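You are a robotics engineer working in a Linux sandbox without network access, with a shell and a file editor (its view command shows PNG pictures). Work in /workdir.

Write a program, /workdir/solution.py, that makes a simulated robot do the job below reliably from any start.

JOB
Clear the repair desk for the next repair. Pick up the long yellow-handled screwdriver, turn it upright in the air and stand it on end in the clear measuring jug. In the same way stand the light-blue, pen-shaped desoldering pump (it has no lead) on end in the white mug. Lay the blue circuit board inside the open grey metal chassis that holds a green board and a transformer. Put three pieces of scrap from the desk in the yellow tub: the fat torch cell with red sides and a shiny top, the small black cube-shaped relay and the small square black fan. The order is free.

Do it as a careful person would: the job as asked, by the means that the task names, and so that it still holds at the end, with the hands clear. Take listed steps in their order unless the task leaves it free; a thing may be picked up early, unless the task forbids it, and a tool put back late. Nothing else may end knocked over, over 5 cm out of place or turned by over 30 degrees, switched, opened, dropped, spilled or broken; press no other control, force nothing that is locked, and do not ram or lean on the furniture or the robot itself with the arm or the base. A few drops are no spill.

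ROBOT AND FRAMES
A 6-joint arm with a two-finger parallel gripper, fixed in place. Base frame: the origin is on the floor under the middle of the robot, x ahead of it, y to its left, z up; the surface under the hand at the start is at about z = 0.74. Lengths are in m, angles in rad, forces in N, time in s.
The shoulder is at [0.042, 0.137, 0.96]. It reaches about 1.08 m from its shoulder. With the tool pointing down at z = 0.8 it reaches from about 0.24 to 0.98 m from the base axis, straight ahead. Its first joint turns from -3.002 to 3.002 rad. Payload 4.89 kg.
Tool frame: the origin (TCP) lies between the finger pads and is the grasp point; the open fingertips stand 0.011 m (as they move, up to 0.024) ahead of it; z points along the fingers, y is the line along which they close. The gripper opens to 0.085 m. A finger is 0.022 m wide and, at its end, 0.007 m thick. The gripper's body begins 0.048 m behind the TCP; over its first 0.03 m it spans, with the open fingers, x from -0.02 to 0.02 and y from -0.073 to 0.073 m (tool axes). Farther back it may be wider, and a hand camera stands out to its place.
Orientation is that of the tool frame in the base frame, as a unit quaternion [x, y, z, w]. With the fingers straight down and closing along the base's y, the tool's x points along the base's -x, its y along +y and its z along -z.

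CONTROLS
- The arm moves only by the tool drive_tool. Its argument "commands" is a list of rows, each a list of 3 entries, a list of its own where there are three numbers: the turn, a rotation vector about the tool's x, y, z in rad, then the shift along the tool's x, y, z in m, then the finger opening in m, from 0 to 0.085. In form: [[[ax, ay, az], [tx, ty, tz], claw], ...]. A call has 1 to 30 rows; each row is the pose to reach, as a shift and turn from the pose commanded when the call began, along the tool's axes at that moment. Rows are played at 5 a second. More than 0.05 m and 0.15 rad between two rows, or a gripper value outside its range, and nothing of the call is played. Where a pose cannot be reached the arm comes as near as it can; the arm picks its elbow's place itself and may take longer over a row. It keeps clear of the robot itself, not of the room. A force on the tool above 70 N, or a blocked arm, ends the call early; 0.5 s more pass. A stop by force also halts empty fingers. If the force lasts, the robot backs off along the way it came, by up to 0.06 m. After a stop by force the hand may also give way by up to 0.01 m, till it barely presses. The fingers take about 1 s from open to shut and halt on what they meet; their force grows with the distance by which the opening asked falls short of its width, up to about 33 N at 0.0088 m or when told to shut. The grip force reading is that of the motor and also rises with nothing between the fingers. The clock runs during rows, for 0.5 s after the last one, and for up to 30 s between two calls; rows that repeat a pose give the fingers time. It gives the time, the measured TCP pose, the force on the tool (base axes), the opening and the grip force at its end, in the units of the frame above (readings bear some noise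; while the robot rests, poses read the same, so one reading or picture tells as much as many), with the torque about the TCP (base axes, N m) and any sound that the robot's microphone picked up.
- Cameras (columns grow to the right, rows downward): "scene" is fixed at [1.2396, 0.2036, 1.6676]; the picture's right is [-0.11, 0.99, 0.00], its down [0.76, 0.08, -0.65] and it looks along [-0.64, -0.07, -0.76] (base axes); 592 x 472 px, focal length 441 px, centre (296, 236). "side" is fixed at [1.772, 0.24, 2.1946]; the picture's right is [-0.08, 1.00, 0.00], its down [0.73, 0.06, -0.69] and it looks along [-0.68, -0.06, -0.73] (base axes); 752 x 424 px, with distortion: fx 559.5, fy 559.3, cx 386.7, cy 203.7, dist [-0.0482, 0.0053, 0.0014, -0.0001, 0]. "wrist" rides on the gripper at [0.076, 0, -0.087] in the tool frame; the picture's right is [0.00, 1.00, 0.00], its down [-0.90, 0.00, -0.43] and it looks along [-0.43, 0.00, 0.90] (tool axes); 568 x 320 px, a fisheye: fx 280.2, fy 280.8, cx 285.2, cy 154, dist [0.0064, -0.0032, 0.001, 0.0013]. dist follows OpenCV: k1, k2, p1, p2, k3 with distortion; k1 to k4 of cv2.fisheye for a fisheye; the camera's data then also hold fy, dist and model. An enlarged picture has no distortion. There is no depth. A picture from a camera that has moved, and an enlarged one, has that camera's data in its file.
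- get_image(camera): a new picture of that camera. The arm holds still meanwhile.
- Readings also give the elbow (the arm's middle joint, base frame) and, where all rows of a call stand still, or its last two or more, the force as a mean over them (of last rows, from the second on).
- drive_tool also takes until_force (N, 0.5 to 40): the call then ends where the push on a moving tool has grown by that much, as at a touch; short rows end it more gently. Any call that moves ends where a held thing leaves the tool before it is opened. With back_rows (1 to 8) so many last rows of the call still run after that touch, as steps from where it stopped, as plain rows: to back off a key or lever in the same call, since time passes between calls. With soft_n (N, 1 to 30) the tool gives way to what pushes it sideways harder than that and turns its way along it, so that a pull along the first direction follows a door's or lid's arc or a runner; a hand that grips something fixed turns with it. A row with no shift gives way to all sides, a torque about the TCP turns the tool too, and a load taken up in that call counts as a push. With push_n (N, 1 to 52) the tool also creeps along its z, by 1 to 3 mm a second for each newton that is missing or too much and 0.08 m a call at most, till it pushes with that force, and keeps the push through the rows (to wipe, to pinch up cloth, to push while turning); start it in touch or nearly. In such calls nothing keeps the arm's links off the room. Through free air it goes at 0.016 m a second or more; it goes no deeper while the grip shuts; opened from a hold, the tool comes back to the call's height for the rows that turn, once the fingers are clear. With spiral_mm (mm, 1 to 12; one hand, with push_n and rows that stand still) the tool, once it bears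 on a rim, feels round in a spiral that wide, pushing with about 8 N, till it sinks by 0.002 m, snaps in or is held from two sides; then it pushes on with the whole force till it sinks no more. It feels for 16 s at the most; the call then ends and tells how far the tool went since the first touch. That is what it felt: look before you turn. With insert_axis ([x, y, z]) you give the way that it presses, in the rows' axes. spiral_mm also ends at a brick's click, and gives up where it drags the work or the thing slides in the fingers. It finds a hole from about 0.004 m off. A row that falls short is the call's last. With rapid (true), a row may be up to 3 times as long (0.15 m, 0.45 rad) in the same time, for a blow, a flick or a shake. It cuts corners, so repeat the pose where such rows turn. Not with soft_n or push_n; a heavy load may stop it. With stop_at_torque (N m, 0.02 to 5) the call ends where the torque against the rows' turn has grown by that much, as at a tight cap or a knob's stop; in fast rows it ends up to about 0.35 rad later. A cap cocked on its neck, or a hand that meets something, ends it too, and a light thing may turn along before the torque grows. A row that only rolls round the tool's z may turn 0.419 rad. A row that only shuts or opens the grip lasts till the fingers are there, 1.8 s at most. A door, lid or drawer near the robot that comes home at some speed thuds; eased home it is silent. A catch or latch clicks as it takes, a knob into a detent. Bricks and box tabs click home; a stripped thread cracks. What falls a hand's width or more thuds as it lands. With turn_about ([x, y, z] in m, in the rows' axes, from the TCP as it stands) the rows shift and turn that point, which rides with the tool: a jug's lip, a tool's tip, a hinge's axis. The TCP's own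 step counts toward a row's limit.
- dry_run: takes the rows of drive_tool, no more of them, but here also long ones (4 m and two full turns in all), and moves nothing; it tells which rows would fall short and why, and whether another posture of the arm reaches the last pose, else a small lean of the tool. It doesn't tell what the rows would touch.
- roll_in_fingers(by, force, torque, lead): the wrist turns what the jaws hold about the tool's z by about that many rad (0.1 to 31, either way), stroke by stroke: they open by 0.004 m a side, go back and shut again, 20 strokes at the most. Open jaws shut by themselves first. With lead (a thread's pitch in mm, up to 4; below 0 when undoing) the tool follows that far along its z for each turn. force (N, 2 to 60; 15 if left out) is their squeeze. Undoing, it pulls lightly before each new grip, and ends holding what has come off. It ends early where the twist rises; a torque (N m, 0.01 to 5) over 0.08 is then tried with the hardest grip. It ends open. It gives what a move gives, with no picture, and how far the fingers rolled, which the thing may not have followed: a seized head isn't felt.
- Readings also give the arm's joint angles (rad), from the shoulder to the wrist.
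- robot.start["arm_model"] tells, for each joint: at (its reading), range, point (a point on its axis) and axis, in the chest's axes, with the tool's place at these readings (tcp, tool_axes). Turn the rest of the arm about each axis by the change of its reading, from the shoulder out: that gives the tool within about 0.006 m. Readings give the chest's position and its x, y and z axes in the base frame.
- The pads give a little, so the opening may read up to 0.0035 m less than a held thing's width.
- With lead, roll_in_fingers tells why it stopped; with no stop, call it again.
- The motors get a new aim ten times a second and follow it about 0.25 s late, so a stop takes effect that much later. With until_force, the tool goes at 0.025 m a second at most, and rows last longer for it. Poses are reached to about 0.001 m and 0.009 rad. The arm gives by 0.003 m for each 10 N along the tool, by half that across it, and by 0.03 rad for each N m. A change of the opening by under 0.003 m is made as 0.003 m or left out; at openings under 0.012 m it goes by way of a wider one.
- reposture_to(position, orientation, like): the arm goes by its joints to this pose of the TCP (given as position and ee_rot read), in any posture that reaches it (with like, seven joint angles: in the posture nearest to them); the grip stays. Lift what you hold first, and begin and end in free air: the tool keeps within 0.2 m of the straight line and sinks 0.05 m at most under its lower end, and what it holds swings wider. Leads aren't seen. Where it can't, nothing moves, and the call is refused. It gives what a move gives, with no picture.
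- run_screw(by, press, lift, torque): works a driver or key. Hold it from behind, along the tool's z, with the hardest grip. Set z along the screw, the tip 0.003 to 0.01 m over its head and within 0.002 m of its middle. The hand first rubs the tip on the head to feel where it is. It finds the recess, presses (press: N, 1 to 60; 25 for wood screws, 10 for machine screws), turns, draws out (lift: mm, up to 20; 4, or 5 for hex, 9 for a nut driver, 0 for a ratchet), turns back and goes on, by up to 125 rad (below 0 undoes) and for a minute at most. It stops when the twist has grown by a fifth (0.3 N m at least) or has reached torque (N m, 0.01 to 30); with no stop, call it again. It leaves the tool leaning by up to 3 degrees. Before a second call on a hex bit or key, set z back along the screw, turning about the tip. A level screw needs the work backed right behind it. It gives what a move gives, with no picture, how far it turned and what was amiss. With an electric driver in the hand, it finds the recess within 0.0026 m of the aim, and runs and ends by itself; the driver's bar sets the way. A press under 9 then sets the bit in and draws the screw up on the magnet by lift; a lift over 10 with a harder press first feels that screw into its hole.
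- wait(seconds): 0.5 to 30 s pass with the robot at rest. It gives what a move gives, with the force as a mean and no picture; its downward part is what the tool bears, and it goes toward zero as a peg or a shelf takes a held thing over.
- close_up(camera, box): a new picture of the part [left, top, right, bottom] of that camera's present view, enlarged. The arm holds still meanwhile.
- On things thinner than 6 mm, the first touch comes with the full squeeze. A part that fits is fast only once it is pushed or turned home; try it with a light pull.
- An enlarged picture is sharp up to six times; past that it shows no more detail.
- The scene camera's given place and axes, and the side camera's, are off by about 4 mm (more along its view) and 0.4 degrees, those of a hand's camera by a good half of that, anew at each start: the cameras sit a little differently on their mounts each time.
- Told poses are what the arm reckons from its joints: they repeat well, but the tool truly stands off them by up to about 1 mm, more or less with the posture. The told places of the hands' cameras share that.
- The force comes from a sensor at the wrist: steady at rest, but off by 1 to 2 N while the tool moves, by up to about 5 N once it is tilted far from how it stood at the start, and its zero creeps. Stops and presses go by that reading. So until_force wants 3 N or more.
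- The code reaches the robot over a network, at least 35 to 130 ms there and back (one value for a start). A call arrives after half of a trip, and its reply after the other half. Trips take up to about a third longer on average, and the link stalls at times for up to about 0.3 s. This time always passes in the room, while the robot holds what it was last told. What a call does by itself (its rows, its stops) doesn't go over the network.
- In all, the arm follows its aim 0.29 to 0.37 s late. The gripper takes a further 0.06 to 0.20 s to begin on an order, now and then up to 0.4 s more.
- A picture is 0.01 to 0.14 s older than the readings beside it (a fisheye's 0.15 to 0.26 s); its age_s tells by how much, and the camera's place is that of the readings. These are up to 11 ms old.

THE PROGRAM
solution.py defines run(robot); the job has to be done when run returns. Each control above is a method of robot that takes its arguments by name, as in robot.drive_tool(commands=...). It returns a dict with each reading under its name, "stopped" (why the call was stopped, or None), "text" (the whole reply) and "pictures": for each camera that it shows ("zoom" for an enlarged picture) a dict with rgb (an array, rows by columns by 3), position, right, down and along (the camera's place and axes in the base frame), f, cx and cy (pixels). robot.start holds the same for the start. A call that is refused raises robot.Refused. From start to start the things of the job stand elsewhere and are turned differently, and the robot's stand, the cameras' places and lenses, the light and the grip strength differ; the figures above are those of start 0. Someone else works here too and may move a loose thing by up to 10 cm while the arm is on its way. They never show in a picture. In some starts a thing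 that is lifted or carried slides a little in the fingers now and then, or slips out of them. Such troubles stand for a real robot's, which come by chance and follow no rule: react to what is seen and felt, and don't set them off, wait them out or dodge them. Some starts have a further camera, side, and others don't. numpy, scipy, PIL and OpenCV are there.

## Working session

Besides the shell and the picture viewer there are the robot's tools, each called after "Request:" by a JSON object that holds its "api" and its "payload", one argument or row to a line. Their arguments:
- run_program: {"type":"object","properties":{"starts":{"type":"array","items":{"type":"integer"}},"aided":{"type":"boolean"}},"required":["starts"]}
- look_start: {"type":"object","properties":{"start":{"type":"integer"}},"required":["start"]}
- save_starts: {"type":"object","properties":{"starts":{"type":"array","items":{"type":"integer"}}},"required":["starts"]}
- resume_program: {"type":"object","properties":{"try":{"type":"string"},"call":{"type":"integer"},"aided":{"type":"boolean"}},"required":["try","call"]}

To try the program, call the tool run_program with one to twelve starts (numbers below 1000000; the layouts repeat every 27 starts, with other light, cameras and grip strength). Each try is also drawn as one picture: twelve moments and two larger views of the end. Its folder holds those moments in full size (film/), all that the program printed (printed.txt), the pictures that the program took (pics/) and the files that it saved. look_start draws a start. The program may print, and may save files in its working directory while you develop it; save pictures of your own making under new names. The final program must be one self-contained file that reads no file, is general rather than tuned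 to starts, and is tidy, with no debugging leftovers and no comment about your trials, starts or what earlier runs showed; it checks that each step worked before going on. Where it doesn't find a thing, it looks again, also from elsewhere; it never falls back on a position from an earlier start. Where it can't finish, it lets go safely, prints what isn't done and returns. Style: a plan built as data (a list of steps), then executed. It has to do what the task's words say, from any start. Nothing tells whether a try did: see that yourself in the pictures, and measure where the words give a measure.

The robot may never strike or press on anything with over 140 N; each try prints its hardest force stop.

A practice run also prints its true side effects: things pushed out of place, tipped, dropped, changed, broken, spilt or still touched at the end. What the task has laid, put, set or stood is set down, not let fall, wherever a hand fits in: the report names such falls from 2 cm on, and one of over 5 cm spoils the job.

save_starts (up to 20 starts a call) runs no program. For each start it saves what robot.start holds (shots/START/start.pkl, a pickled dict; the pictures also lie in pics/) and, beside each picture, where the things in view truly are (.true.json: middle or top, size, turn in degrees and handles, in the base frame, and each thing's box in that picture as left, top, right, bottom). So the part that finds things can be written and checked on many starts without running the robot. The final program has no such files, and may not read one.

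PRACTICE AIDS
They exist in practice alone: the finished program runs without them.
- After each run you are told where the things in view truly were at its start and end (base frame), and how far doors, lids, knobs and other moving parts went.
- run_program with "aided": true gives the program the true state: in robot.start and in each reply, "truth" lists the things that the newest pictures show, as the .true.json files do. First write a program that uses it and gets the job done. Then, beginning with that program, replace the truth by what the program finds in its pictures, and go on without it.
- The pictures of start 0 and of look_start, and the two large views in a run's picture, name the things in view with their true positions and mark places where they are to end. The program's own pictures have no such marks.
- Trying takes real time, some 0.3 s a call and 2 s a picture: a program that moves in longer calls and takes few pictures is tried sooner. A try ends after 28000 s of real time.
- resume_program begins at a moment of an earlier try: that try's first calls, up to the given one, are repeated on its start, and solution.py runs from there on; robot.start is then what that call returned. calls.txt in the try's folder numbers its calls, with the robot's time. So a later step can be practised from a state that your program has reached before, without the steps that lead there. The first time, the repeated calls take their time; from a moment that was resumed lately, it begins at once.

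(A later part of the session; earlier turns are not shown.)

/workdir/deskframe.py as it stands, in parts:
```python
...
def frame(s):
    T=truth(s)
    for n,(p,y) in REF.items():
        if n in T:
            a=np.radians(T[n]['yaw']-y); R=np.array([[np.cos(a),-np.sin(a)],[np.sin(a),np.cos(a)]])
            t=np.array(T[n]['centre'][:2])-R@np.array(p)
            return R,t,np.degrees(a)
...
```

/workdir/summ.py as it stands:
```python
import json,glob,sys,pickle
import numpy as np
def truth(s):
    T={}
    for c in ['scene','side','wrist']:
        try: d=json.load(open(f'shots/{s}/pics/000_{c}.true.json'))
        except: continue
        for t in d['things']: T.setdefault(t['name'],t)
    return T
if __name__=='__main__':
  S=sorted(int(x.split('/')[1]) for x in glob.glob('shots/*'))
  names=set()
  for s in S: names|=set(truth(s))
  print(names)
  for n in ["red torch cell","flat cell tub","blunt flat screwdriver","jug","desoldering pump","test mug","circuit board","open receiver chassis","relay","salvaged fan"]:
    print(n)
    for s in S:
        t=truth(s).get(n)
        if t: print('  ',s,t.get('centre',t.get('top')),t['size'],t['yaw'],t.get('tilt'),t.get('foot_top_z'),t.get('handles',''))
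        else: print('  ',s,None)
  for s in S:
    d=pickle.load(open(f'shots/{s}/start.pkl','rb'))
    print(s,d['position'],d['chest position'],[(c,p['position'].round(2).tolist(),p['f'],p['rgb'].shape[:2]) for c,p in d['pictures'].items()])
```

View /workdir/v/a.png

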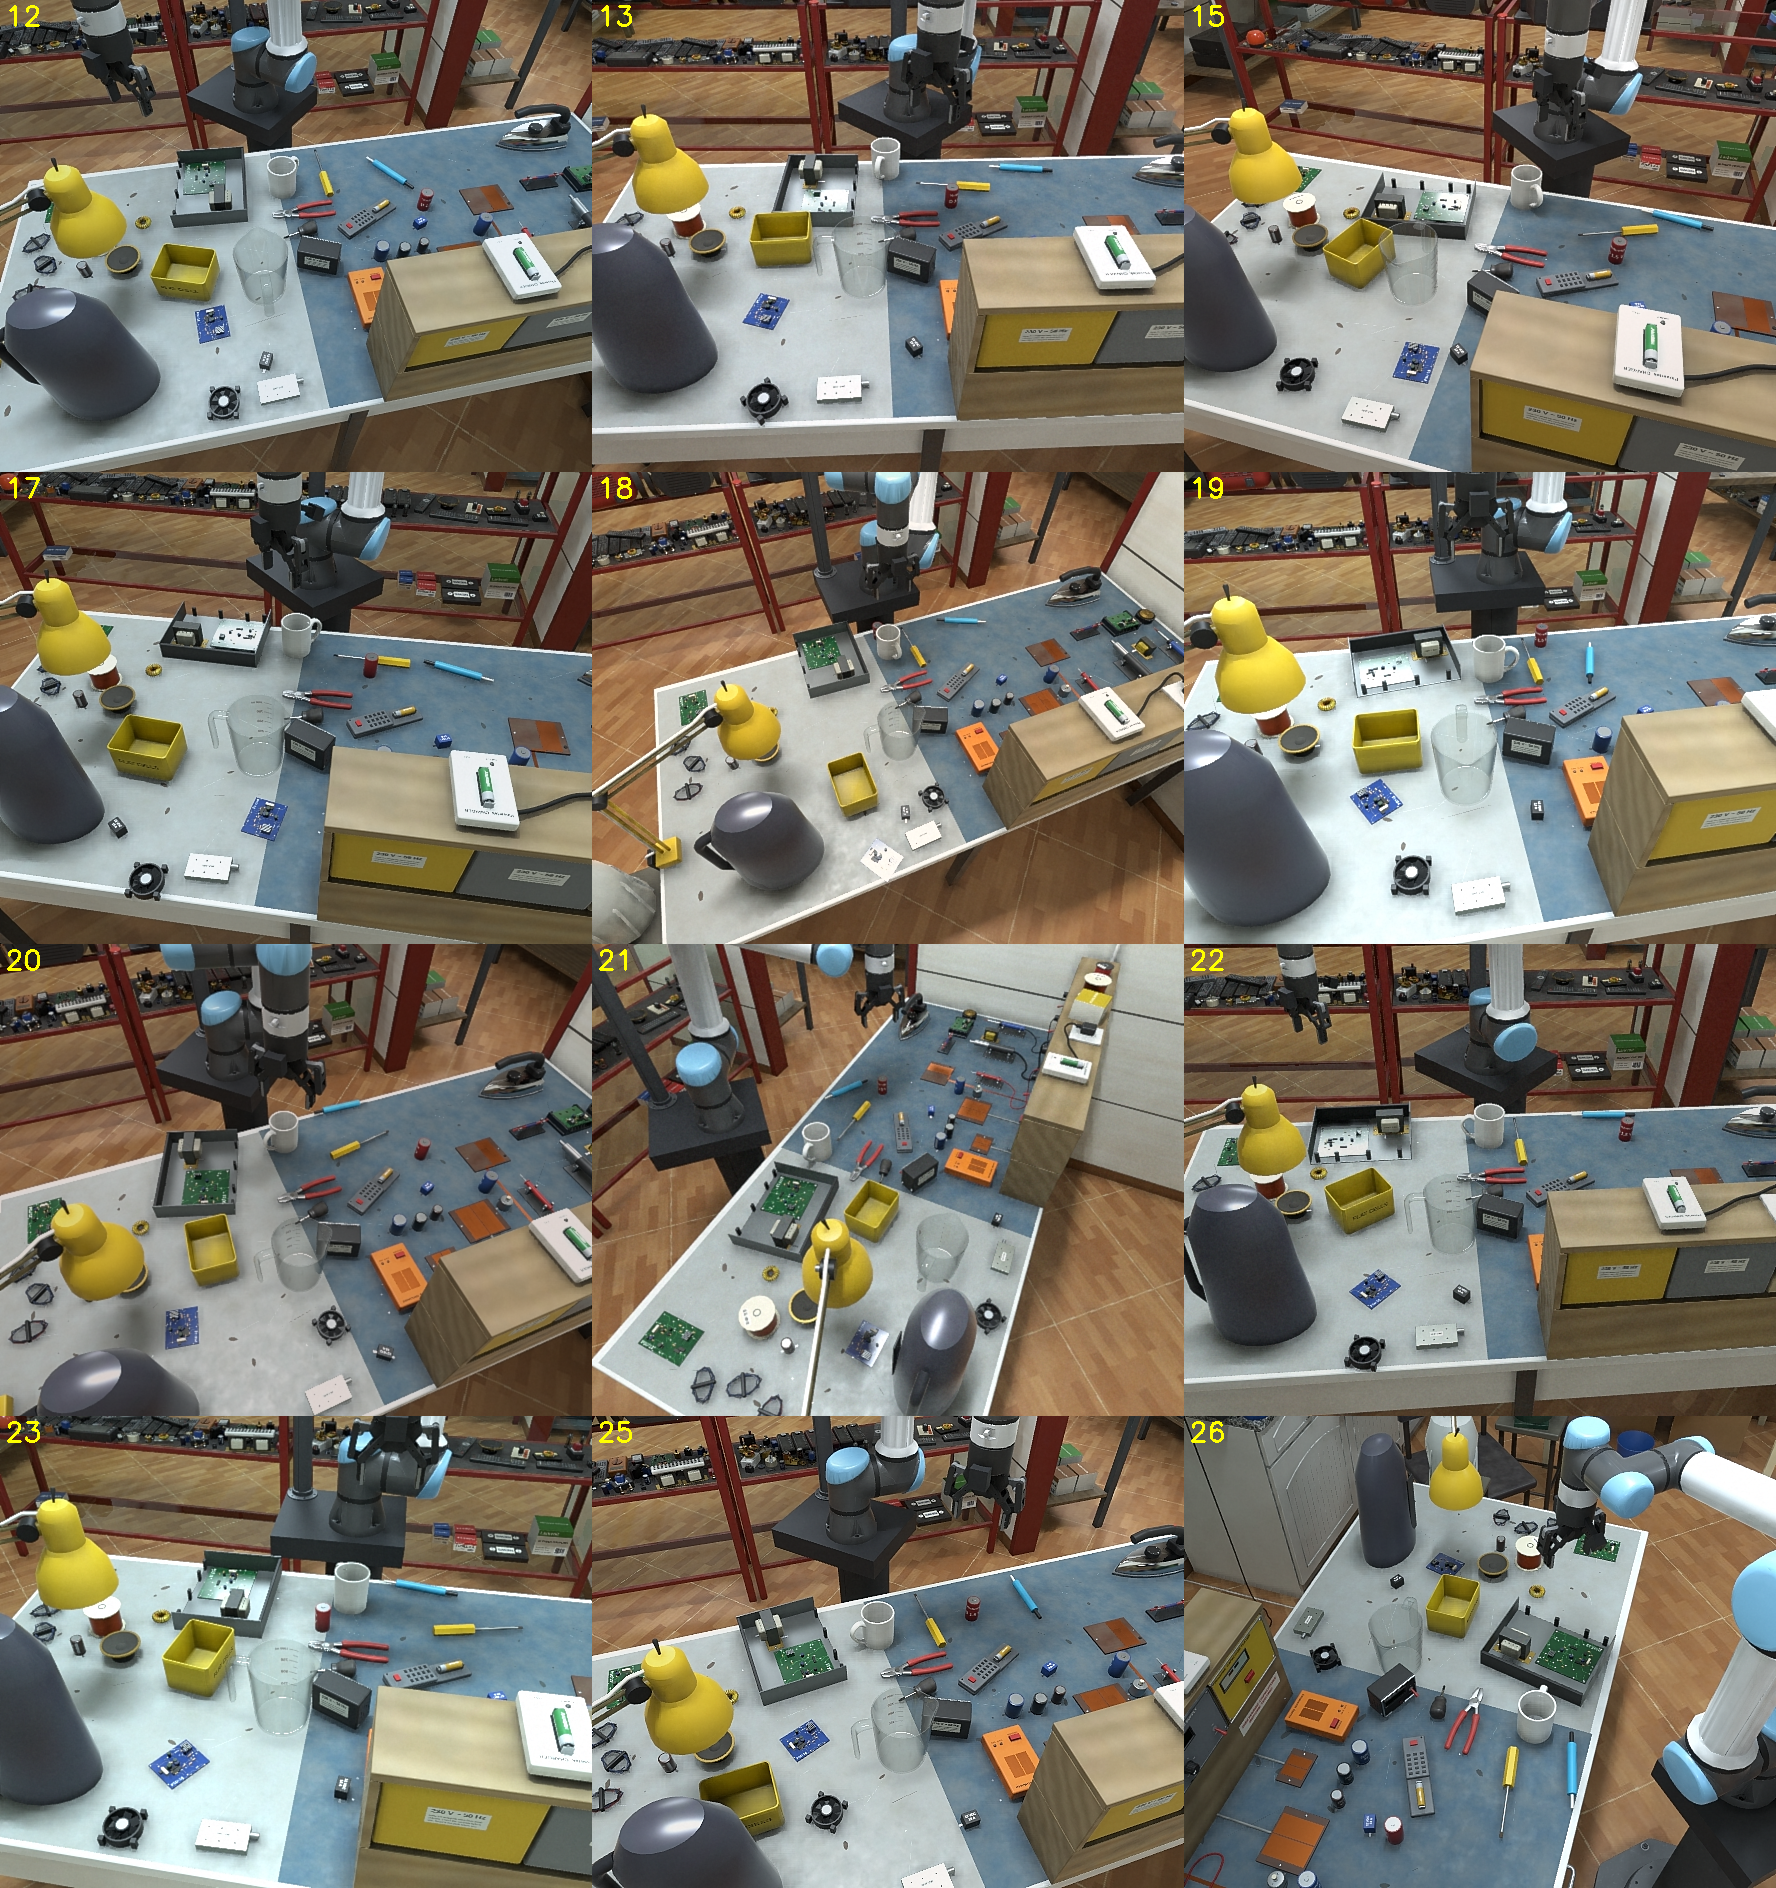

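View /workdir/v/b.png

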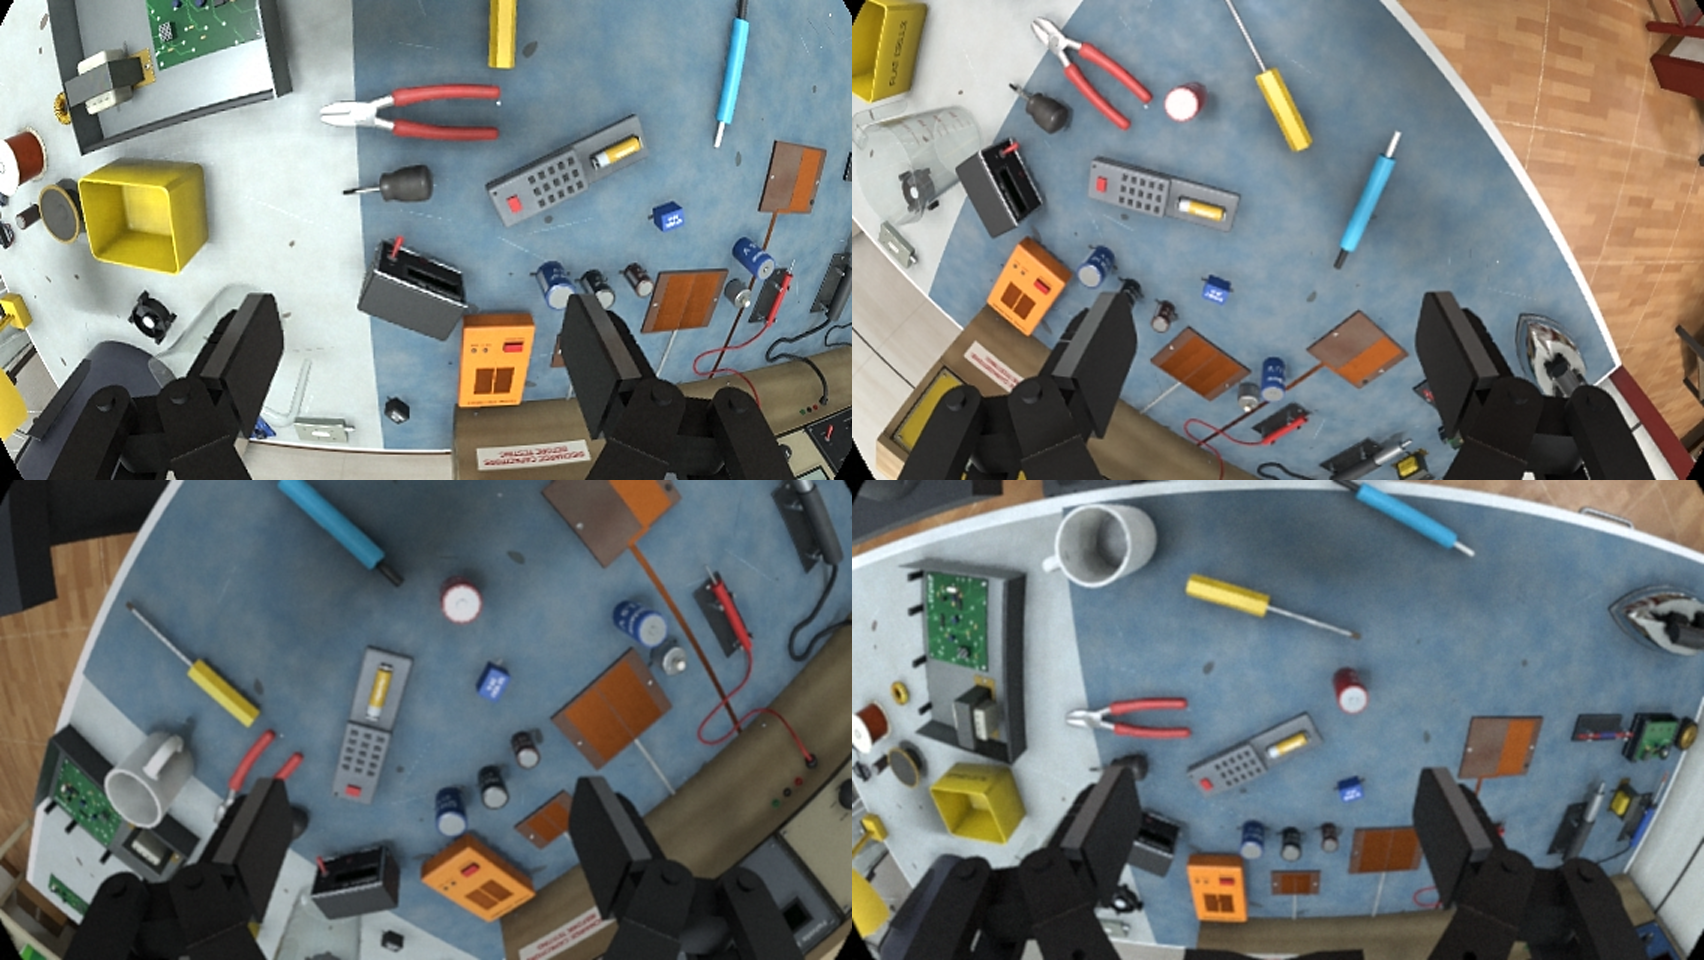

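```bash
cd /workdir
cat > solution.py <<'E'
import numpy as np, time, pickle
from scipy.spatial.transform import Rotation as Rot, Slerp
def run(robot):
    st=robot.start
    cur=[np.array(st['position']),Rot.from_quat(st['ee_rot']),0.085]
    T={t['name']:t for t in st['truth']} if isinstance(st['truth'],list) else st['truth']
    print(type(st['truth']), str(st['truth'])[:300])
    log=[]
    def keep(tag,r):
        log.append((tag,r)); print(tag,{k:(v if k not in('pictures',) else {c:p['rgb'].shape for c,p in v.items()}) for k,v in r.items() if k not in('text','truth','chest axes','chest position')}, time.time())
    def move(p,R,g):
        p0,R0,_=cur
        n=int(max(1,np.ceil(np.linalg.norm(p-p0)/0.045),np.ceil((R0.inv()*R).magnitude()/0.14)))
        rv=(R0.inv()*R).as_rotvec(); d=R0.inv().apply(p-p0)
        r=robot.drive_tool(commands=[[list(rv*k/n),list(d*k/n),g] for k in range(1,n+1)])
        cur[:]=[p,R,g]; return r
    R0=cur[1]
    keep('cu_full',robot.close_up(camera='wrist',box=[0,0,568,320]))
    keep('cu_sq',robot.close_up(camera='wrist',box=[184,20,384,220]))
    keep('cu_small',robot.close_up(camera='wrist',box=[254,100,314,160]))
    keep('cu_scene',robot.close_up(camera='scene',box=[150,160,350,340]))
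    keep('cu_scene2',robot.close_up(camera='scene',box=[0,0,592,472]))
    keep('img',robot.get_image(camera='wrist'))
    r=move(np.array([0.33,-0.085,0.98]),R0,0.085); keep('move',r); print(r['text'])
    keep('img',robot.get_image(camera='wrist'))
    keep('cu_ch',robot.close_up(camera='wrist',box=[134,0,434,240]))
    for g in [0.06,0.035,0.02,0.0]:
        keep('g',move(cur[0],R0,g))
        keep('img',robot.get_image(camera='wrist'))
    print(robot.dry_run(commands=[[[0,0,0],[-0.9,0,0.2],0.05]]))
    keep('wait',robot.wait(seconds=0.5))
    for tag,r in log:
        for c,p in r.get('pictures',{}).items(): print(tag,c,{k:v for k,v in p.items() if k!='rgb'})
    pickle.dump(log,open('log.pkl','wb'))
E
```

```text
(no output)
```

Request:
{"api": "run_program", "payload": {
  "starts": [0],
  "aided": true
}}

```text
start 0: the program ran to its end; ended at 11 s after 19 calls; force stops 0; side effects: none; picture: runs/003_start0/film.png
truly, at the start (base frame, m): red torch cell middle [0.224, 0.358, 0.771], turned 78.0 degrees; flat cell tub middle [0.551, -0.126, 0.78], turned 83.0 degrees; blunt flat screwdriver middle [0.319, 0.26, 0.75], turned 180.0 degrees; jug top [0.714, -0.04, 0.744], turned 59.0 degrees; desoldering pump middle [0.393, 0.53, 0.75], turned -5.0 degrees; test mug top [0.259, 0.145, 0.747], turned 44.0 degrees; circuit board middle [0.942, -0.106, 0.747], turned 19.0 degrees; open receiver chassis middle [0.36, -0.085, 0.772], turned -82.0 degrees; relay middle [0.873, 0.148, 0.752], turned 39.0 degrees; salvaged fan middle [0.727, -0.201, 0.75], turned 137.0 degrees; pliers middle [0.457, 0.174, 0.748], turned -90.0 degrees; stubby screwdriver middle [0.54, 0.15, 0.756], turned -80.0 degrees; remote tester power switch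 middle [0.596, 0.16, 0.771], turned to -0.0 degrees (shut 0.0, open 44.0); open-backed remote power button middle [0.553, 0.278, 0.764], slid to -0.0 (shut 0.0, open 0.003); remote tester middle [0.645, 0.175, 0.777], turned -115.0 degrees; open-backed remote middle [0.52, 0.34, 0.751], turned -152.0 degrees
truly, at the end (base frame, m): red torch cell middle [0.224, 0.358, 0.771], turned 78.0 degrees; flat cell tub middle [0.551, -0.126, 0.78], turned 83.0 degrees; blunt flat screwdriver middle [0.319, 0.26, 0.75], turned 180.0 degrees; jug top [0.714, -0.04, 0.744], turned 59.0 degrees; desoldering pump middle [0.393, 0.53, 0.75], turned -5.0 degrees; test mug top [0.259, 0.145, 0.747], turned 44.0 degrees; circuit board middle [0.942, -0.106, 0.747], turned 19.0 degrees; open receiver chassis middle [0.36, -0.085, 0.772], turned -82.0 degrees; relay middle [0.873, 0.148, 0.752], turned 39.0 degrees; salvaged fan middle [0.727, -0.201, 0.75], turned 137.0 degrees; ring choke middle [0.422, -0.259, 0.747], turned 94.0 degrees; test mug middle [0.272, 0.157, 0.787], turned 44.0 degrees; pliers middle [0.457, 0.174, 0.748], turned -90.0 degrees; speaker driver middle [0.555, -0.297, 0.757], turned -129.0 degrees; thick copper wire spool middle [0.473, -0.367, 0.77], turned -41.0 degrees; stubby screwdriver middle [0.54, 0.15, 0.756], turned -80.0 degrees
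truly, parts that move: remote tester power switch turns from 0 (shut) to 44 (open) degrees: -0 at the start, -0 to -0 on the way, -0 at the end; open-backed remote power button slides from 0 (shut) to 3 (open) mm: -0 at the start, -0 to -0 on the way, -0 at the end
ight': array([-0.1111,  0.9938,  0.    ]), 'down': array([ 0.7583,  0.0848, -0.6464]), 'along': array([-0.6424, -0.0718, -0.763 ]), 'f': 441.0, 'cx': 296.0, 'cy': 236.0, 'age_s': 0.046}
img wrist {'position': array([0.3964, 0.1882, 1.1505]), 'right': array([-1.3e-03,  1.0e+00, -2.0e-04]), 'down': array([0.9026, 0.0012, 0.4304]), 'along': array([ 4.304e-01,  4.000e-04, -9.026e-01]), 'f': 280.2, 'cx': 285.2, 'cy': 154.0, 'fy': 280.8, 'dist': array([ 0.0064, -0.0032,  0.001 ,  0.0013]), 'model': 'fisheye', 'age_s': 0.221}
img wrist {'position': array([ 0.2528, -0.0849,  1.0665]), 'right': array([-0.0012,  1.    ,  0.0024]), 'down': array([0.9019, 0.    , 0.4319]), 'along': array([ 0.432 ,  0.0028, -0.9019]), 'f': 280.2, 'cx': 285.2, 'cy': 154.0, 'fy': 280.8, 'dist': array([ 0.0064, -0.0032,  0.001 ,  0.0013]), 'model': 'fisheye', 'age_s': 0.236}
cu_ch zoom {'position': array([ 0.2529, -0.0848,  1.0666]), 'right': array([-0.0011,  1.    ,  0.0012]), 'down': array([9.023e-01, 5.000e-04, 4.312e-01]), 'along': array([ 0.4312,  0.0016, -0.9023]), 'f': 424.2, 'cx': 286.6, 'cy': 355.0, 'age_s': 0.242}
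img wrist {'position': array([ 0.2531, -0.0845,  1.0665]), 'right': array([-8.e-04,  1.e+00,  2.e-04]), 'down': array([9.023e-01, 6.000e-04, 4.310e-01]), 'along': array([ 4.310e-01,  5.000e-04, -9.024e-01]), 'f': 280.2, 'cx': 285.2, 'cy': 154.0, 'fy': 280.8, 'dist': array([ 0.0064, -0.0032,  0.001 ,  0.0013]), 'model': 'fisheye', 'age_s': 0.221}
img wrist {'position': array([ 0.2531, -0.0845,  1.0665]), 'right': array([-8.e-04,  1.e+00,  3.e-04]), 'down': array([9.024e-01, 5.000e-04, 4.309e-01]), 'along': array([ 4.309e-01,  6.000e-04, -9.024e-01]), 'f': 280.2, 'cx': 285.2, 'cy': 154.0, 'fy': 280.8, 'dist': array([ 0.0064, -0.0032,  0.001 ,  0.0013]), 'model': 'fisheye', 'age_s': 0.236}
img wrist {'position': array([ 0.2531, -0.0845,  1.0665]), 'right': array([-8.e-04,  1.e+00,  3.e-04]), 'down': array([9.024e-01, 5.000e-04, 4.310e-01]), 'along': array([ 4.310e-01,  6.000e-04, -9.024e-01]), 'f': 280.2, 'cx': 285.2, 'cy': 154.0, 'fy': 280.8, 'dist': array([ 0.0064, -0.0032,  0.001 ,  0.0013]), 'model': 'fisheye', 'age_s': 0.228}
img wrist {'position': array([ 0.2531, -0.0845,  1.0665]), 'right': array([-8.e-04,  1.e+00,  3.e-04]), 'down': array([9.024e-01, 5.000e-04, 4.309e-01]), 'along': array([ 4.309e-01,  6.000e-04, -9.024e-01]), 'f': 280.2, 'cx': 285.2, 'cy': 154.0, 'fy': 280.8, 'dist': array([ 0.0064, -0.0032,  0.001 ,  0.0013]), 'model': 'fisheye', 'age_s': 0.22}
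```

```bash
cd /workdir/runs/003_start0; ls . pics film; cut -c1-420 printed.txt | head -50; cat calls.txt | cut -c1-150
```

```text
.:
calls.txt
film
film.png
log.pkl
pics
printed.txt
solution.py

film:
00_0s.png
01_0s.png
02_0s.png
03_6s.png
04_6s.png
05_6s.png
06_6s.png
07_6s.png
08_6s.png
09_11s.png
10_11s.png
11_11s.png

pics:
000_scene.json
000_scene.png
000_side.json
000_side.png
000_wrist.json
000_wrist.png
001_zoom.json
001_zoom.png
002_zoom.json
002_zoom.png
003_zoom.json
003_zoom.png
004_zoom.json
004_zoom.png
005_zoom.json
005_zoom.png
006_wrist.json
006_wrist.png
008_wrist.json
008_wrist.png
009_zoom.json
009_zoom.png
011_wrist.json
011_wrist.png
014_wrist.json
014_wrist.png
016_wrist.json
016_wrist.png
018_wrist.json
018_wrist.png
<class 'list'> [{'name': 'red torch cell', 'centre': [0.224, 0.358, 0.771], 'size': [0.033, 0.033, 0.062], 'yaw': 78.0, 'tilt': 0, 'foot_top_z': [0.74, 0.801]}, {'name': 'flat cell tub', 'centre': [0.551, -0.126, 0.78], 'size': [0.13, 0.1, 0.08], 'yaw': 83.0, 'tilt': 0, 'foot_top_z': [0.74, 0.82]}, {'name': 'blunt
cu_full {'stopped': None, '0.47 times; it has an f, cx and cy of its own': '', 'pictures': {'zoom': (568, 568, 3)}} 1798071091.3399844
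cu_sq {'stopped': None, '2.50 times; it has an f, cx and cy of its own': '', 'pictures': {'zoom': (568, 568, 3)}} 1798071092.7966697
cu_small {'stopped': None, '7.56 times; it has an f, cx and cy of its own': '', 'pictures': {'zoom': (568, 568, 3)}} 1798071094.1401732
cu_scene {'stopped': None, '2.62 times; it has an f, cx and cy of its own': '', 'pictures': {'zoom': (472, 592, 3)}} 1798071095.3930812
cu_scene2 {'stopped': None, '1.00 times; it has an f, cx and cy of its own': '', 'pictures': {'zoom': (472, 592, 3)}} 1798071096.378623
img {'stopped': None, 'taken': '', 'pictures': {'wrist': (320, 568, 3)}} 1798071097.8072276
move {'stopped': None, 't': 3.1, 'position': [0.3295, -0.0844, 0.9798], 'ee_rot': [0.0, 1.0, 0.002, 0.001], 'contact_force': [0.5, -0.4, 0.0], 'moment': [0.05, 0.07, -0.01], 'grip_width': 0.0851, 'finger_force': 0.0, 'joint angles': [-0.803, -0.579, 0.0, 2.391, 1.812, 1.566, -0.803], 'elbow': [-0.0961, 0.172, 1.3161], "joints allow a turn about the tool's z of": [3.84, -2.269], 'pictures': {}} 1798071101.093466
t: 3.1
position: [0.3295, -0.0844, 0.9798]
ee_rot: [0.0, 1.0, 0.002, 0.001]
contact_force: [0.5, -0.4, 0.0]
moment: [0.05, 0.07, -0.01]
grip_width: 0.0851
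finger_force: 0.0
joint angles: [-0.803, -0.579, 0.0, 2.391, 1.812, 1.566, -0.803]
elbow: [-0.0961, 0.172, 1.3161]
joints allow a turn about the tool's z of: [3.84, -2.269]
chest position: [0.0001, 0.0001, 0.96]
chest axes: [[1.0, -0.0001, 0.0], [0.0001, 1.0, 0.0], [0.0, 0.0, 1.0]]
img {'stopped': None, 'taken': '', 'pictures': {'wrist': (320, 568, 3)}} 1798071102.8611412
cu_ch {'stopped': None, '1.51 times; it has an f, cx and cy of its own': '', 'pictures': {'zoom': (568, 568, 3)}} 1798071104.5536647
g {'stopped': None, 't': 4.9, 'position': [0.3296, -0.0845, 0.9798], 'ee_rot': [0.0, 1.0, 0.0, 0.0], 'contact_force': [0.6, -0.1, 0.1], 'mean force': [0.53, 0.0, 0.07], 'moment': [0.02, 0.08, 0.0], 'grip_width': 0.0605, 'finger_force': 0.1, 'joint angles': [-0.799, -0.578, 0.0, 2.391, 1.813, 1.571, -0.798], 'elbow': [-0.0971, 0.1711, 1.316], "joints allow a turn about the tool's z of": [3.84, -2.269], 'pictures': {}}
img {'stopped': None, 'taken': '', 'pictures': {'wrist': (320, 568, 3)}} 1798071108.5193386
g {'stopped': None, 't': 6.3, 'position': [0.3296, -0.0845, 0.9798], 'ee_rot': [0.0, 1.0, 0.0, 0.0], 'contact_force': [0.6, 0.1, 0.3], 'mean force': [0.52, 0.05, 0.06], 'moment': [-0.01, 0.06, 0.01], 'grip_width': 0.0352, 'finger_force': 0.0, 'joint angles': [-0.799, -0.578, 0.0, 2.391, 1.813, 1.571, -0.798], 'elbow': [-0.0971, 0.1711, 1.316], "joints allow a turn about the tool's z of": [3.84, -2.269], 'pictures': {
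img {'stopped': None, 'taken': '', 'pictures': {'wrist': (320, 568, 3)}} 1798071112.508918
g {'stopped': None, 't': 7.8, 'position': [0.3296, -0.0845, 0.9798], 'ee_rot': [0.0, 1.0, 0.0, 0.0], 'contact_force': [0.6, 0.2, 0.1], 'mean force': [0.47, 0.06, 0.07], 'moment': [-0.02, 0.08, -0.01], 'grip_width': 0.0203, 'finger_force': 0.0, 'joint angles': [-0.799, -0.578, 0.0, 2.391, 1.813, 1.571, -0.798], 'elbow': [-0.0971, 0.1711, 1.316], "joints allow a turn about the tool's z of": [3.84, -2.269], 'pictures': 
img {'stopped': None, 'taken': '', 'pictures': {'wrist': (320, 568, 3)}} 1798071116.057931
g {'stopped': None, 't': 9.2, 'position': [0.3296, -0.0845, 0.9798], 'ee_rot': [0.0, 1.0, 0.0, 0.0], 'contact_force': [0.5, -0.1, 0.3], 'mean force': [0.48, 0.05, 0.1], 'moment': [0.02, 0.06, 0.0], 'grip_width': 0.0, 'finger_force': 23.9, 'joint angles': [-0.799, -0.578, 0.0, 2.391, 1.813, 1.571, -0.798], 'elbow': [-0.0971, 0.1711, 1.316], "joints allow a turn about the tool's z of": [3.84, -2.269], 'pictures': {}} 1
img {'stopped': None, 'taken': '', 'pictures': {'wrist': (320, 568, 3)}} 1798071119.783392
{'stopped': None, 'text': 'would fall short: row 1 (row 1: joint 3 at its end (1 is at the shoulder); short by 0.261 m and 0.0 rad; no clear posture reaches the last pose from here)', 'would fall short': 'row 1 (row 1: joint 3 at its end (1 is at the shoulder); short by 0.261 m and 0.0 rad; no clear posture reaches the last pose from here)', 'truth': [{'name': 'red torch cell', 'centre': [0.224, 0.358, 0.771], 'size'
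wait {'stopped': None, 't': 10.6, 'position': [0.3296, -0.0845, 0.9798], 'ee_rot': [0.0, 1.0, 0.0, 0.0], 'contact_force': [0.1, 0.1, 0.2], 'mean force': [0.47, 0.04, 0.08], 'moment': [-0.01, 0.03, 0.0], 'grip_width': 0.0, 'finger_force': 24.1, 'joint angles': [-0.799, -0.578, 0.0, 2.391, 1.813, 1.571, -0.798], 'elbow': [-0.0971, 0.1711, 1.316], 'pictures': {}} 1798071121.9982622
cu_full zoom {'position': array([0.3964, 0.1883, 1.1505]), 'right': array([-0.0011,  1.    ,  0.    ]), 'down': array([0.9027, 0.001 , 0.4303]), 'along': array([ 4.303e-01,  5.000e-04, -9.027e-01]), 'f': 132.5, 'cx': 283.8, 'cy': 283.8, 'age_s': 0.248}
cu_sq zoom {'position': array([0.3964, 0.1883, 1.1505]), 'right': array([-0.0012,  1.    ,  0.    ]), 'down': array([0.9027, 0.0011, 0.4303]), 'along': array([ 4.303e-01,  6.000e-04, -9.027e-01]), 'f': 701.1, 'cx': 287.5, 'cy': 386.2, 'age_s': 0.235}
cu_small zoom {'position': array([0.3964, 0.1883, 1.1505]), 'right': array([-1.3e-03,  1.0e+00, -1.0e-04]), 'down': array([0.9026, 0.0012, 0.4304]), 'along': array([ 4.304e-01,  5.000e-04, -9.026e-01]), 'f': 2118.9, 'cx': 293.1, 'cy': 468.4, 'age_s': 0.231}
cu_scene zoom {'position': array([1.2396, 0.2036, 1.6676]), 'right': array([-0.1111,  0.9938,  0.    ]), 'down': array([ 0.7583,  0.0848, -0.6464]), 'along': array([-0.6424, -0.0718, -0.763 ]), 'f': 1156.5, 'cx': 416.6, 'cy': 199.3, 'age_s': 0.016}
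cu_scene2 zoom {'position': array([1.2396, 0.2036, 1.6676]), 'right': array([-0.1111,  0.9938,  0.    ]), 'down': array([ 0.7583,  0.0848, -0.6464]), 'along': array([-0.6424, -0.0718, -0.763 ]), 'f': 441.0, 'cx': 296.0, 'cy': 236.0, 'age_s': 0.046}
img wrist {'position': array([0.3964, 0.1882, 1.1505]), 'right': array([-1.3e-03,  1.0e+00, -2.0e-04]), 'down': array([0.9026, 0.0012, 0.4304]), 'along': array([ 4.304e-01,  4.000e-04, -9.026e-01]), 'f': 280.2, 'cx': 285.2, 'cy': 154.0, 'fy': 280.8, 'dist': array([ 0.0064, -0.0032,  0.001 ,  0.0013]), 'model': 'fisheye', 'age_s': 0.221}
img wrist {'position': array([ 0.2528, -0.0849,  1.0665]), 'right': array([-0.0012,  1.    ,  0.0024]), 'down': array([0.9019, 0.    , 0.4319]), 'along': array([ 0.432 ,  0.0028, -0.9019]), 'f': 280.2, 'cx': 285.2, 'cy': 154.0, 'fy': 280.8, 'dist': array([ 0.0064, -0.0032,  0.001 ,  0.0013]), 'model': 'fisheye', 'age_s': 0.236}
cu_ch zoom {'position': array([ 0.2529, -0.0848,  1.0666]), 'right': array([-0.0011,  1.    ,  0.0012]), 'down': array([9.023e-01, 5.000e-04, 4.312e-01]), 'along': array([ 0.4312,  0.0016, -0.9023]), 'f': 424.2, 'cx': 286.6, 'cy': 355.0, 'age_s': 0.242}
img wrist {'position': array([ 0.2531, -0.0845,  1.0665]), 'right': array([-8.e-04,  1.e+00,  2.e-04]), 'down': array([9.023e-01, 6.000e-04, 4.310e-01]), 'along': array([ 4.310e-01,  5.000e-04, -9.024e-01]), 'f': 280.2, 'cx': 285.2, 'cy': 154.0, 'fy': 280.8, 'dist': array([ 0.0064, -0.0032,  0.001 ,  0.0013]), 'model': 'fisheye', 'age_s': 0.221}
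img wrist {'position': array([ 0.2531, -0.0845,  1.0665]), 'right': array([-8.e-04,  1.e+00,  3.e-04]), 'down': array([9.024e-01, 5.000e-04, 4.309e-01]), 'along': array([ 4.309e-01,  6.000e-04, -9.024e-01]), 'f': 280.2, 'cx': 285.2, 'cy': 154.0, 'fy': 280.8, 'dist': array([ 0.0064, -0.0032,  0.001 ,  0.0013]), 'model': 'fisheye', 'age_s': 0.236}
img wrist {'position': array([ 0.2531, -0.0845,  1.0665]), 'right': array([-8.e-04,  1.e+00,  3.e-04]), 'down': array([9.024e-01, 5.000e-04, 4.310e-01]), 'along': array([ 4.310e-01,  6.000e-04, -9.024e-01]), 'f': 280.2, 'cx': 285.2, 'cy': 154.0, 'fy': 280.8, 'dist': array([ 0.0064, -0.0032,  0.001 ,  0.0013]), 'model': 'fisheye', 'age_s': 0.228}
img wrist {'position': array([ 0.2531, -0.0845,  1.0665]), 'right': array([-8.e-04,  1.e+00,  3.e-04]), 'down': array([9.024e-01, 5.000e-04, 4.309e-01]), 'along': array([ 4.309e-01,  6.000e-04, -9.024e-01]), 'f': 280.2, 'cx': 285.2, 'cy': 154.0, 'fy': 280.8, 'dist': array([ 0.0064, -0.0032,  0.001 ,  0.0013]), 'model': 'fisheye', 'age_s': 0.22}
1 0.1 s close_up
2 0.2 s close_up
3 0.3 s close_up
4 0.5 s close_up
5 0.6 s close_up
6 0.7 s get_image
7 3.1 s drive_tool
8 3.2 s get_image
9 3.3 s close_up
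10 4.9 s drive_tool
11 5.0 s get_image
12 6.3 s drive_tool
13 6.5 s get_image
14 7.8 s drive_tool
15 7.9 s get_image
16 9.2 s drive_tool
17 9.4 s get_image
18 9.5 s dry_run
19 10.6 s wait
```

```bash
cd /workdir/runs/003_start0/pics; python3 -c "
import cv2,numpy as np
a=[cv2.imread(f) for f in ['001_zoom.png','002_zoom.png','009_zoom.png']]
b=[cv2.imread(f) for f in ['011_wrist.png','014_wrist.png','016_wrist.png']]
cv2.imwrite('/workdir/v/a.png',np.vstack([np.hstack(a),np.hstack(b)]))
"
```

```text
(no output)
```

View /workdir/v/a.png

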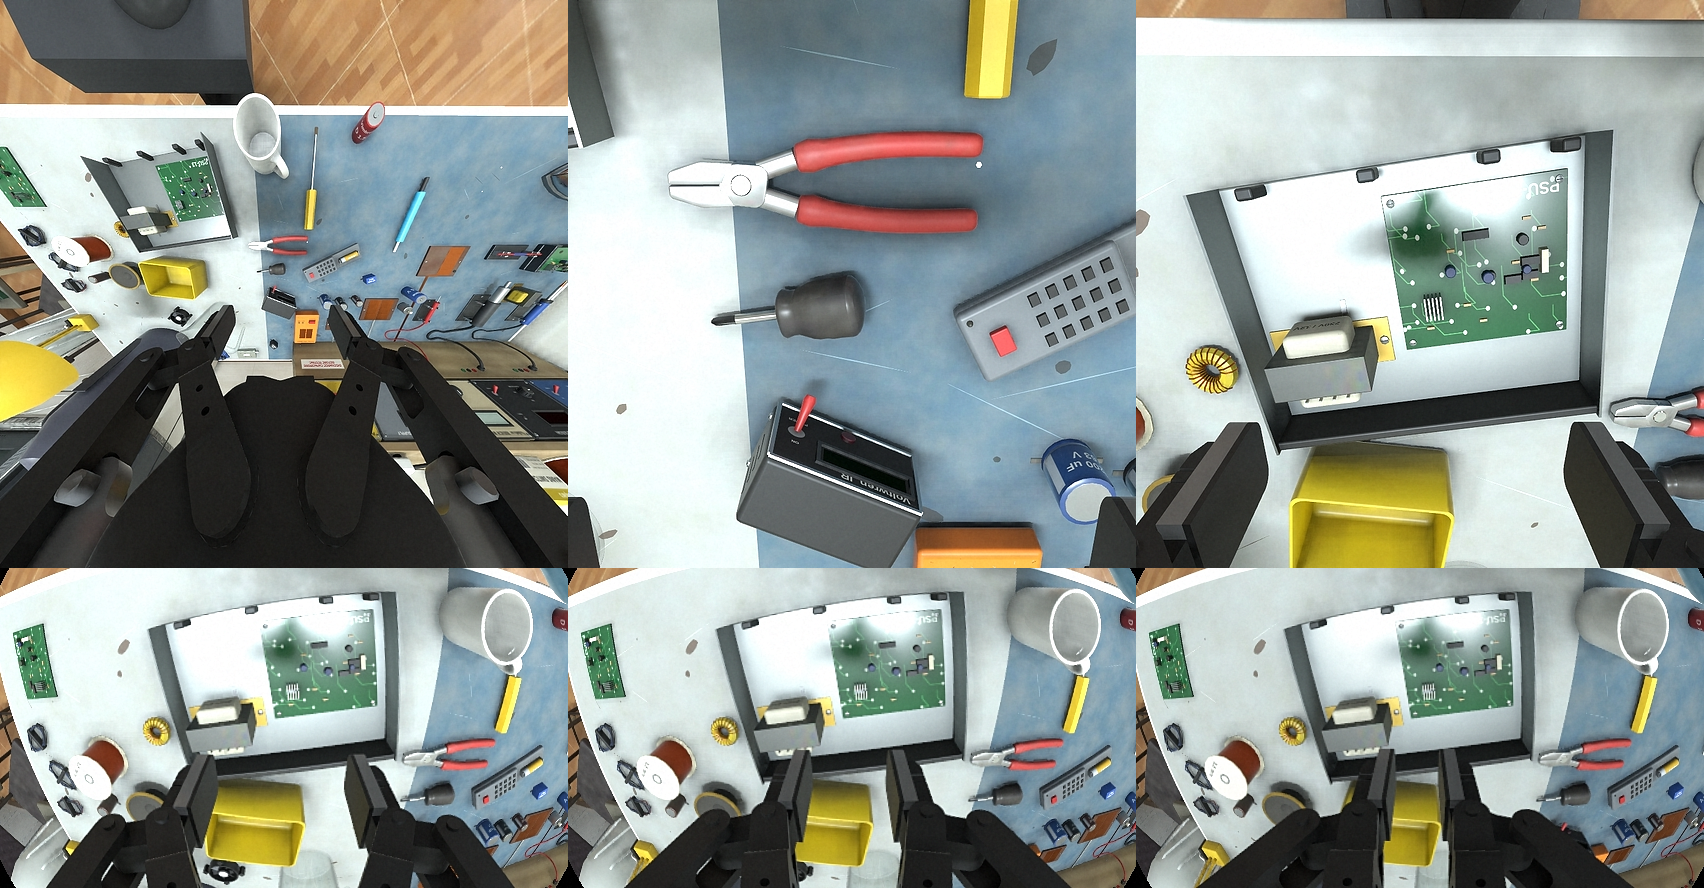

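```bash
cd /workdir; cat > common.py <<'E'
import json,glob,pickle,cv2
import numpy as np
from summ import truth
REF={'pliers':([0.457,0.174],-90),'remote tester':([0.645,0.175],-115),'stubby screwdriver':([0.54,0.15],-80),'open-backed remote':([0.52,0.34],-152),'ring choke':([0.4215,-0.2585],94),'speaker driver':([0.555,-0.297],-129),'thick copper wire spool':([0.473,-0.367],-41)}
def frame(s):
    T={}
    for k in range(s%27,200,27):
        try: T.update(truth(k))
        except: pass
    for n,(p,y) in REF.items():
        if n in T:
            a=np.radians(round((T[n]['yaw']-y)/45)*45); R=np.array([[np.cos(a),-np.sin(a),0],[np.sin(a),np.cos(a),0],[0,0,1]])
            t=np.array(T[n]['centre'][:2]+[0])-R@np.array(p+[0])
            o=np.round(R.T@t/0.05)*0.05
            return R,R@o
def start(s): return pickle.load(open(f'shots/{s}/start.pkl','rb'))
def proj(p,X):
    d=np.asarray(X,float)-p['position']; x,y,z=d@p['right'],d@p['down'],d@p['along']
    z=np.maximum(z,1e-3); x=x/z;y=y/z
    m=p.get('model')
    if m=='fisheye':
        r=np.hypot(x,y)+1e-9; t=np.arctan(r); k=p['dist']; s=t*(1+k[0]*t**2+k[1]*t**4+k[2]*t**6+k[3]*t**8)/r; x=x*s;y=y*s
    elif m=='radial':
        k=p['dist']; r2=np.minimum(x*x+y*y,2); s=1+k[0]*r2+k[1]*r2**2
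        x,y=x*s+2*k[2]*x*y+k[3]*(r2+2*x*x),y*s+k[2]*(r2+2*y*y)+2*k[3]*x*y
    return np.stack([p['f']*x+p['cx'],p.get('fy',p['f'])*y+p['cy']],-1)
E
cat > hull.py <<'E'
from common import *
g=np.stack(np.meshgrid(np.arange(0.4,1.1,0.005),np.arange(-0.7,0.0,0.005),np.arange(0.76,1.35,0.01),indexing='ij'),-1)
X=g.reshape(-1,3); vy=np.zeros(len(X));vp=vy.copy(); n=vy.copy()
for s in range(27):
    f=frame(s)
    if f is None: print('noframe',s); continue
    R,t=f; Y=X@R.T+t
    for c in ['scene','side']:
        p=start(s)['pictures'][c]; uv=np.round(proj(p,Y)).astype(int); H,W=p['rgb'].shape[:2]
        ok=(uv[:,0]>=0)&(uv[:,0]<W)&(uv[:,1]>=0)&(uv[:,1]<H)
        h=cv2.cvtColor(cv2.GaussianBlur(p['rgb'],(0,0),0.7),cv2.COLOR_RGB2HSV).astype(int)
        ye=(h[...,0]>18)&(h[...,0]<35)&(h[...,1]>90); pu=(h[...,2]<135)&(h[...,1]<110)
        n[ok]+=1; vy[ok]+=ye[uv[ok,1],uv[ok,0]]; vp[ok]+=pu[uv[ok,1],uv[ok,0]]
for nm,v,th in [('lamp',vy,.8),('cleaner',vp,.82)]:
    m=(n>15)&(v/np.maximum(n,1)>th); print(nm)
    for z in np.unique(X[m,2]):
        P=X[m&(X[:,2]==z)]; print(' z%.2f n%d x %.3f..%.3f y %.3f..%.3f'%(z,len(P),P[:,0].min(),P[:,0].max(),P[:,1].min(),P[:,1].max()))
E
python3 hull.py; grep -ho '{"name": "dead steam[^}]*}' shots/*/pics/*.true.json | head -1;  grep -ho '{"name": "yellow clamp[^}]*}' shots/7/pics/*.true.json | head -1; python3 -c "
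from common import *
print(frame(7))"
```

```text
noframe 14
lamp
 z0.76 n169 x 0.425..0.625 y -0.255..-0.095
 z0.77 n167 x 0.565..0.770 y -0.580..-0.090
 z0.78 n166 x 0.560..0.770 y -0.575..-0.095
 z0.79 n143 x 0.565..0.765 y -0.575..-0.100
 z0.80 n116 x 0.570..0.755 y -0.580..-0.105
 z0.81 n86 x 0.575..0.745 y -0.565..-0.100
 z0.82 n46 x 0.585..0.750 y -0.565..-0.100
 z0.83 n6 x 0.595..0.625 y -0.155..-0.110
 z0.84 n3 x 0.600..0.600 y -0.115..-0.105
 z0.87 n1 x 0.740..0.740 y -0.565..-0.565
 z0.89 n1 x 0.745..0.745 y -0.560..-0.560
 z0.93 n57 x 0.610..0.740 y -0.570..-0.290
 z0.94 n127 x 0.605..0.740 y -0.570..-0.275
 z0.95 n207 x 0.600..0.745 y -0.555..-0.260
 z0.96 n291 x 0.600..0.750 y -0.550..-0.250
 z0.97 n391 x 0.585..0.695 y -0.345..-0.235
 z0.98 n472 x 0.580..0.705 y -0.350..-0.230
 z0.99 n524 x 0.580..0.710 y -0.350..-0.225
 z1.00 n536 x 0.580..0.715 y -0.350..-0.220
 z1.01 n538 x 0.585..0.715 y -0.345..-0.220
 z1.02 n515 x 0.590..0.720 y -0.345..-0.220
 z1.03 n461 x 0.595..0.720 y -0.340..-0.225
 z1.04 n413 x 0.600..0.720 y -0.335..-0.225
 z1.05 n352 x 0.600..0.720 y -0.325..-0.235
 z1.06 n308 x 0.605..0.720 y -0.320..-0.235
 z1.07 n264 x 0.610..0.720 y -0.315..-0.235
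 z1.08 n222 x 0.610..0.715 y -0.315..-0.245
 z1.09 n191 x 0.610..0.710 y -0.315..-0.250
 z1.10 n163 x 0.615..0.705 y -0.315..-0.255
 z1.11 n156 x 0.615..0.690 y -0.315..-0.255
 z1.12 n135 x 0.620..0.690 y -0.315..-0.260
 z1.13 n100 x 0.625..0.685 y -0.310..-0.260
 z1.14 n47 x 0.635..0.675 y -0.295..-0.265
 z1.15 n5 x 0.660..0.670 y -0.280..-0.270
cleaner
 z0.76 n1196 x 0.535..0.950 y -0.685..-0.220
 z0.77 n1186 x 0.540..0.950 y -0.685..-0.220
 z0.78 n1145 x 0.550..0.950 y -0.675..-0.215
 z0.79 n1082 x 0.565..0.950 y -0.670..-0.220
 z0.80 n1039 x 0.785..0.950 y -0.650..-0.220
 z0.81 n1001 x 0.790..0.950 y -0.630..-0.220
 z0.82 n973 x 0.785..0.950 y -0.625..-0.220
 z0.83 n937 x 0.790..0.950 y -0.615..-0.220
 z0.84 n898 x 0.790..0.950 y -0.580..-0.225
 z0.85 n872 x 0.790..0.955 y -0.570..-0.220
 z0.86 n836 x 0.790..0.960 y -0.550..-0.225
 z0.87 n773 x 0.795..0.945 y -0.535..-0.225
 z0.88 n747 x 0.795..0.940 y -0.530..-0.225
 z0.89 n720 x 0.795..0.940 y -0.525..-0.225
 z0.90 n697 x 0.800..0.940 y -0.430..-0.225
 z0.91 n677 x 0.800..0.935 y -0.430..-0.225
 z0.92 n643 x 0.805..0.940 y -0.430..-0.225
 z0.93 n608 x 0.805..0.935 y -0.430..-0.225
 z0.94 n572 x 0.805..0.930 y -0.430..-0.225
 z0.95 n541 x 0.805..0.935 y -0.430..-0.225
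 z0.96 n515 x 0.805..0.925 y -0.430..-0.230
 z0.97 n491 x 0.805..0.925 y -0.425..-0.230
 z0.98 n463 x 0.810..0.925 y -0.425..-0.235
 z0.99 n425 x 0.805..0.925 y -0.420..-0.235
 z1.00 n392 x 0.810..0.915 y -0.410..-0.240
 z1.01 n361 x 0.815..0.980 y -0.425..-0.240
 z1.02 n311 x 0.820..0.985 y -0.405..-0.245
 z1.03 n255 x 0.825..0.985 y -0.410..-0.250
 z1.04 n205 x 0.730..0.915 y -0.560..-0.255
 z1.05 n152 x 0.730..0.920 y -0.565..-0.260
 z1.06 n107 x 0.735..0.920 y -0.555..-0.275
 z1.07 n76 x 0.745..0.915 y -0.560..-0.280
 z1.08 n36 x 0.750..0.915 y -0.550..-0.300
 z1.09 n10 x 0.665..0.910 y -0.340..-0.305
 z1.10 n11 x 0.665..0.680 y -0.340..-0.325
 z1.11 n9 x 0.670..0.680 y -0.340..-0.325
 z1.12 n1 x 0.680..0.680 y -0.330..-0.330
{"name": "dead steam cleaner", "centre": [0.86, -0.222, 0.907], "size": [0.224, 0.14, 0.335], "yaw": -90.0, "tilt": 0, "foot_top_z": [0.74, 1.075], "box": [36, 352, 175, 456]}
{"name": "yellow clamp lamp top switch", "centre": [0.644, -0.185, 1.153], "handles": [[0.642, -0.185, 1.158]], "moves": "turns", "axis": [0.0, 1.0, 0.0], "pivot": [0.65, -0.185, 1.139], "now": -0.0, "shut_open": [0.0, 44.0], "box": [77, 122, 81, 134]}
(array([[ 1., -0.,  0.],
       [ 0.,  1.,  0.],
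       [ 0.,  0.,  1.]]), array([0. , 0.1, 0. ]))
```

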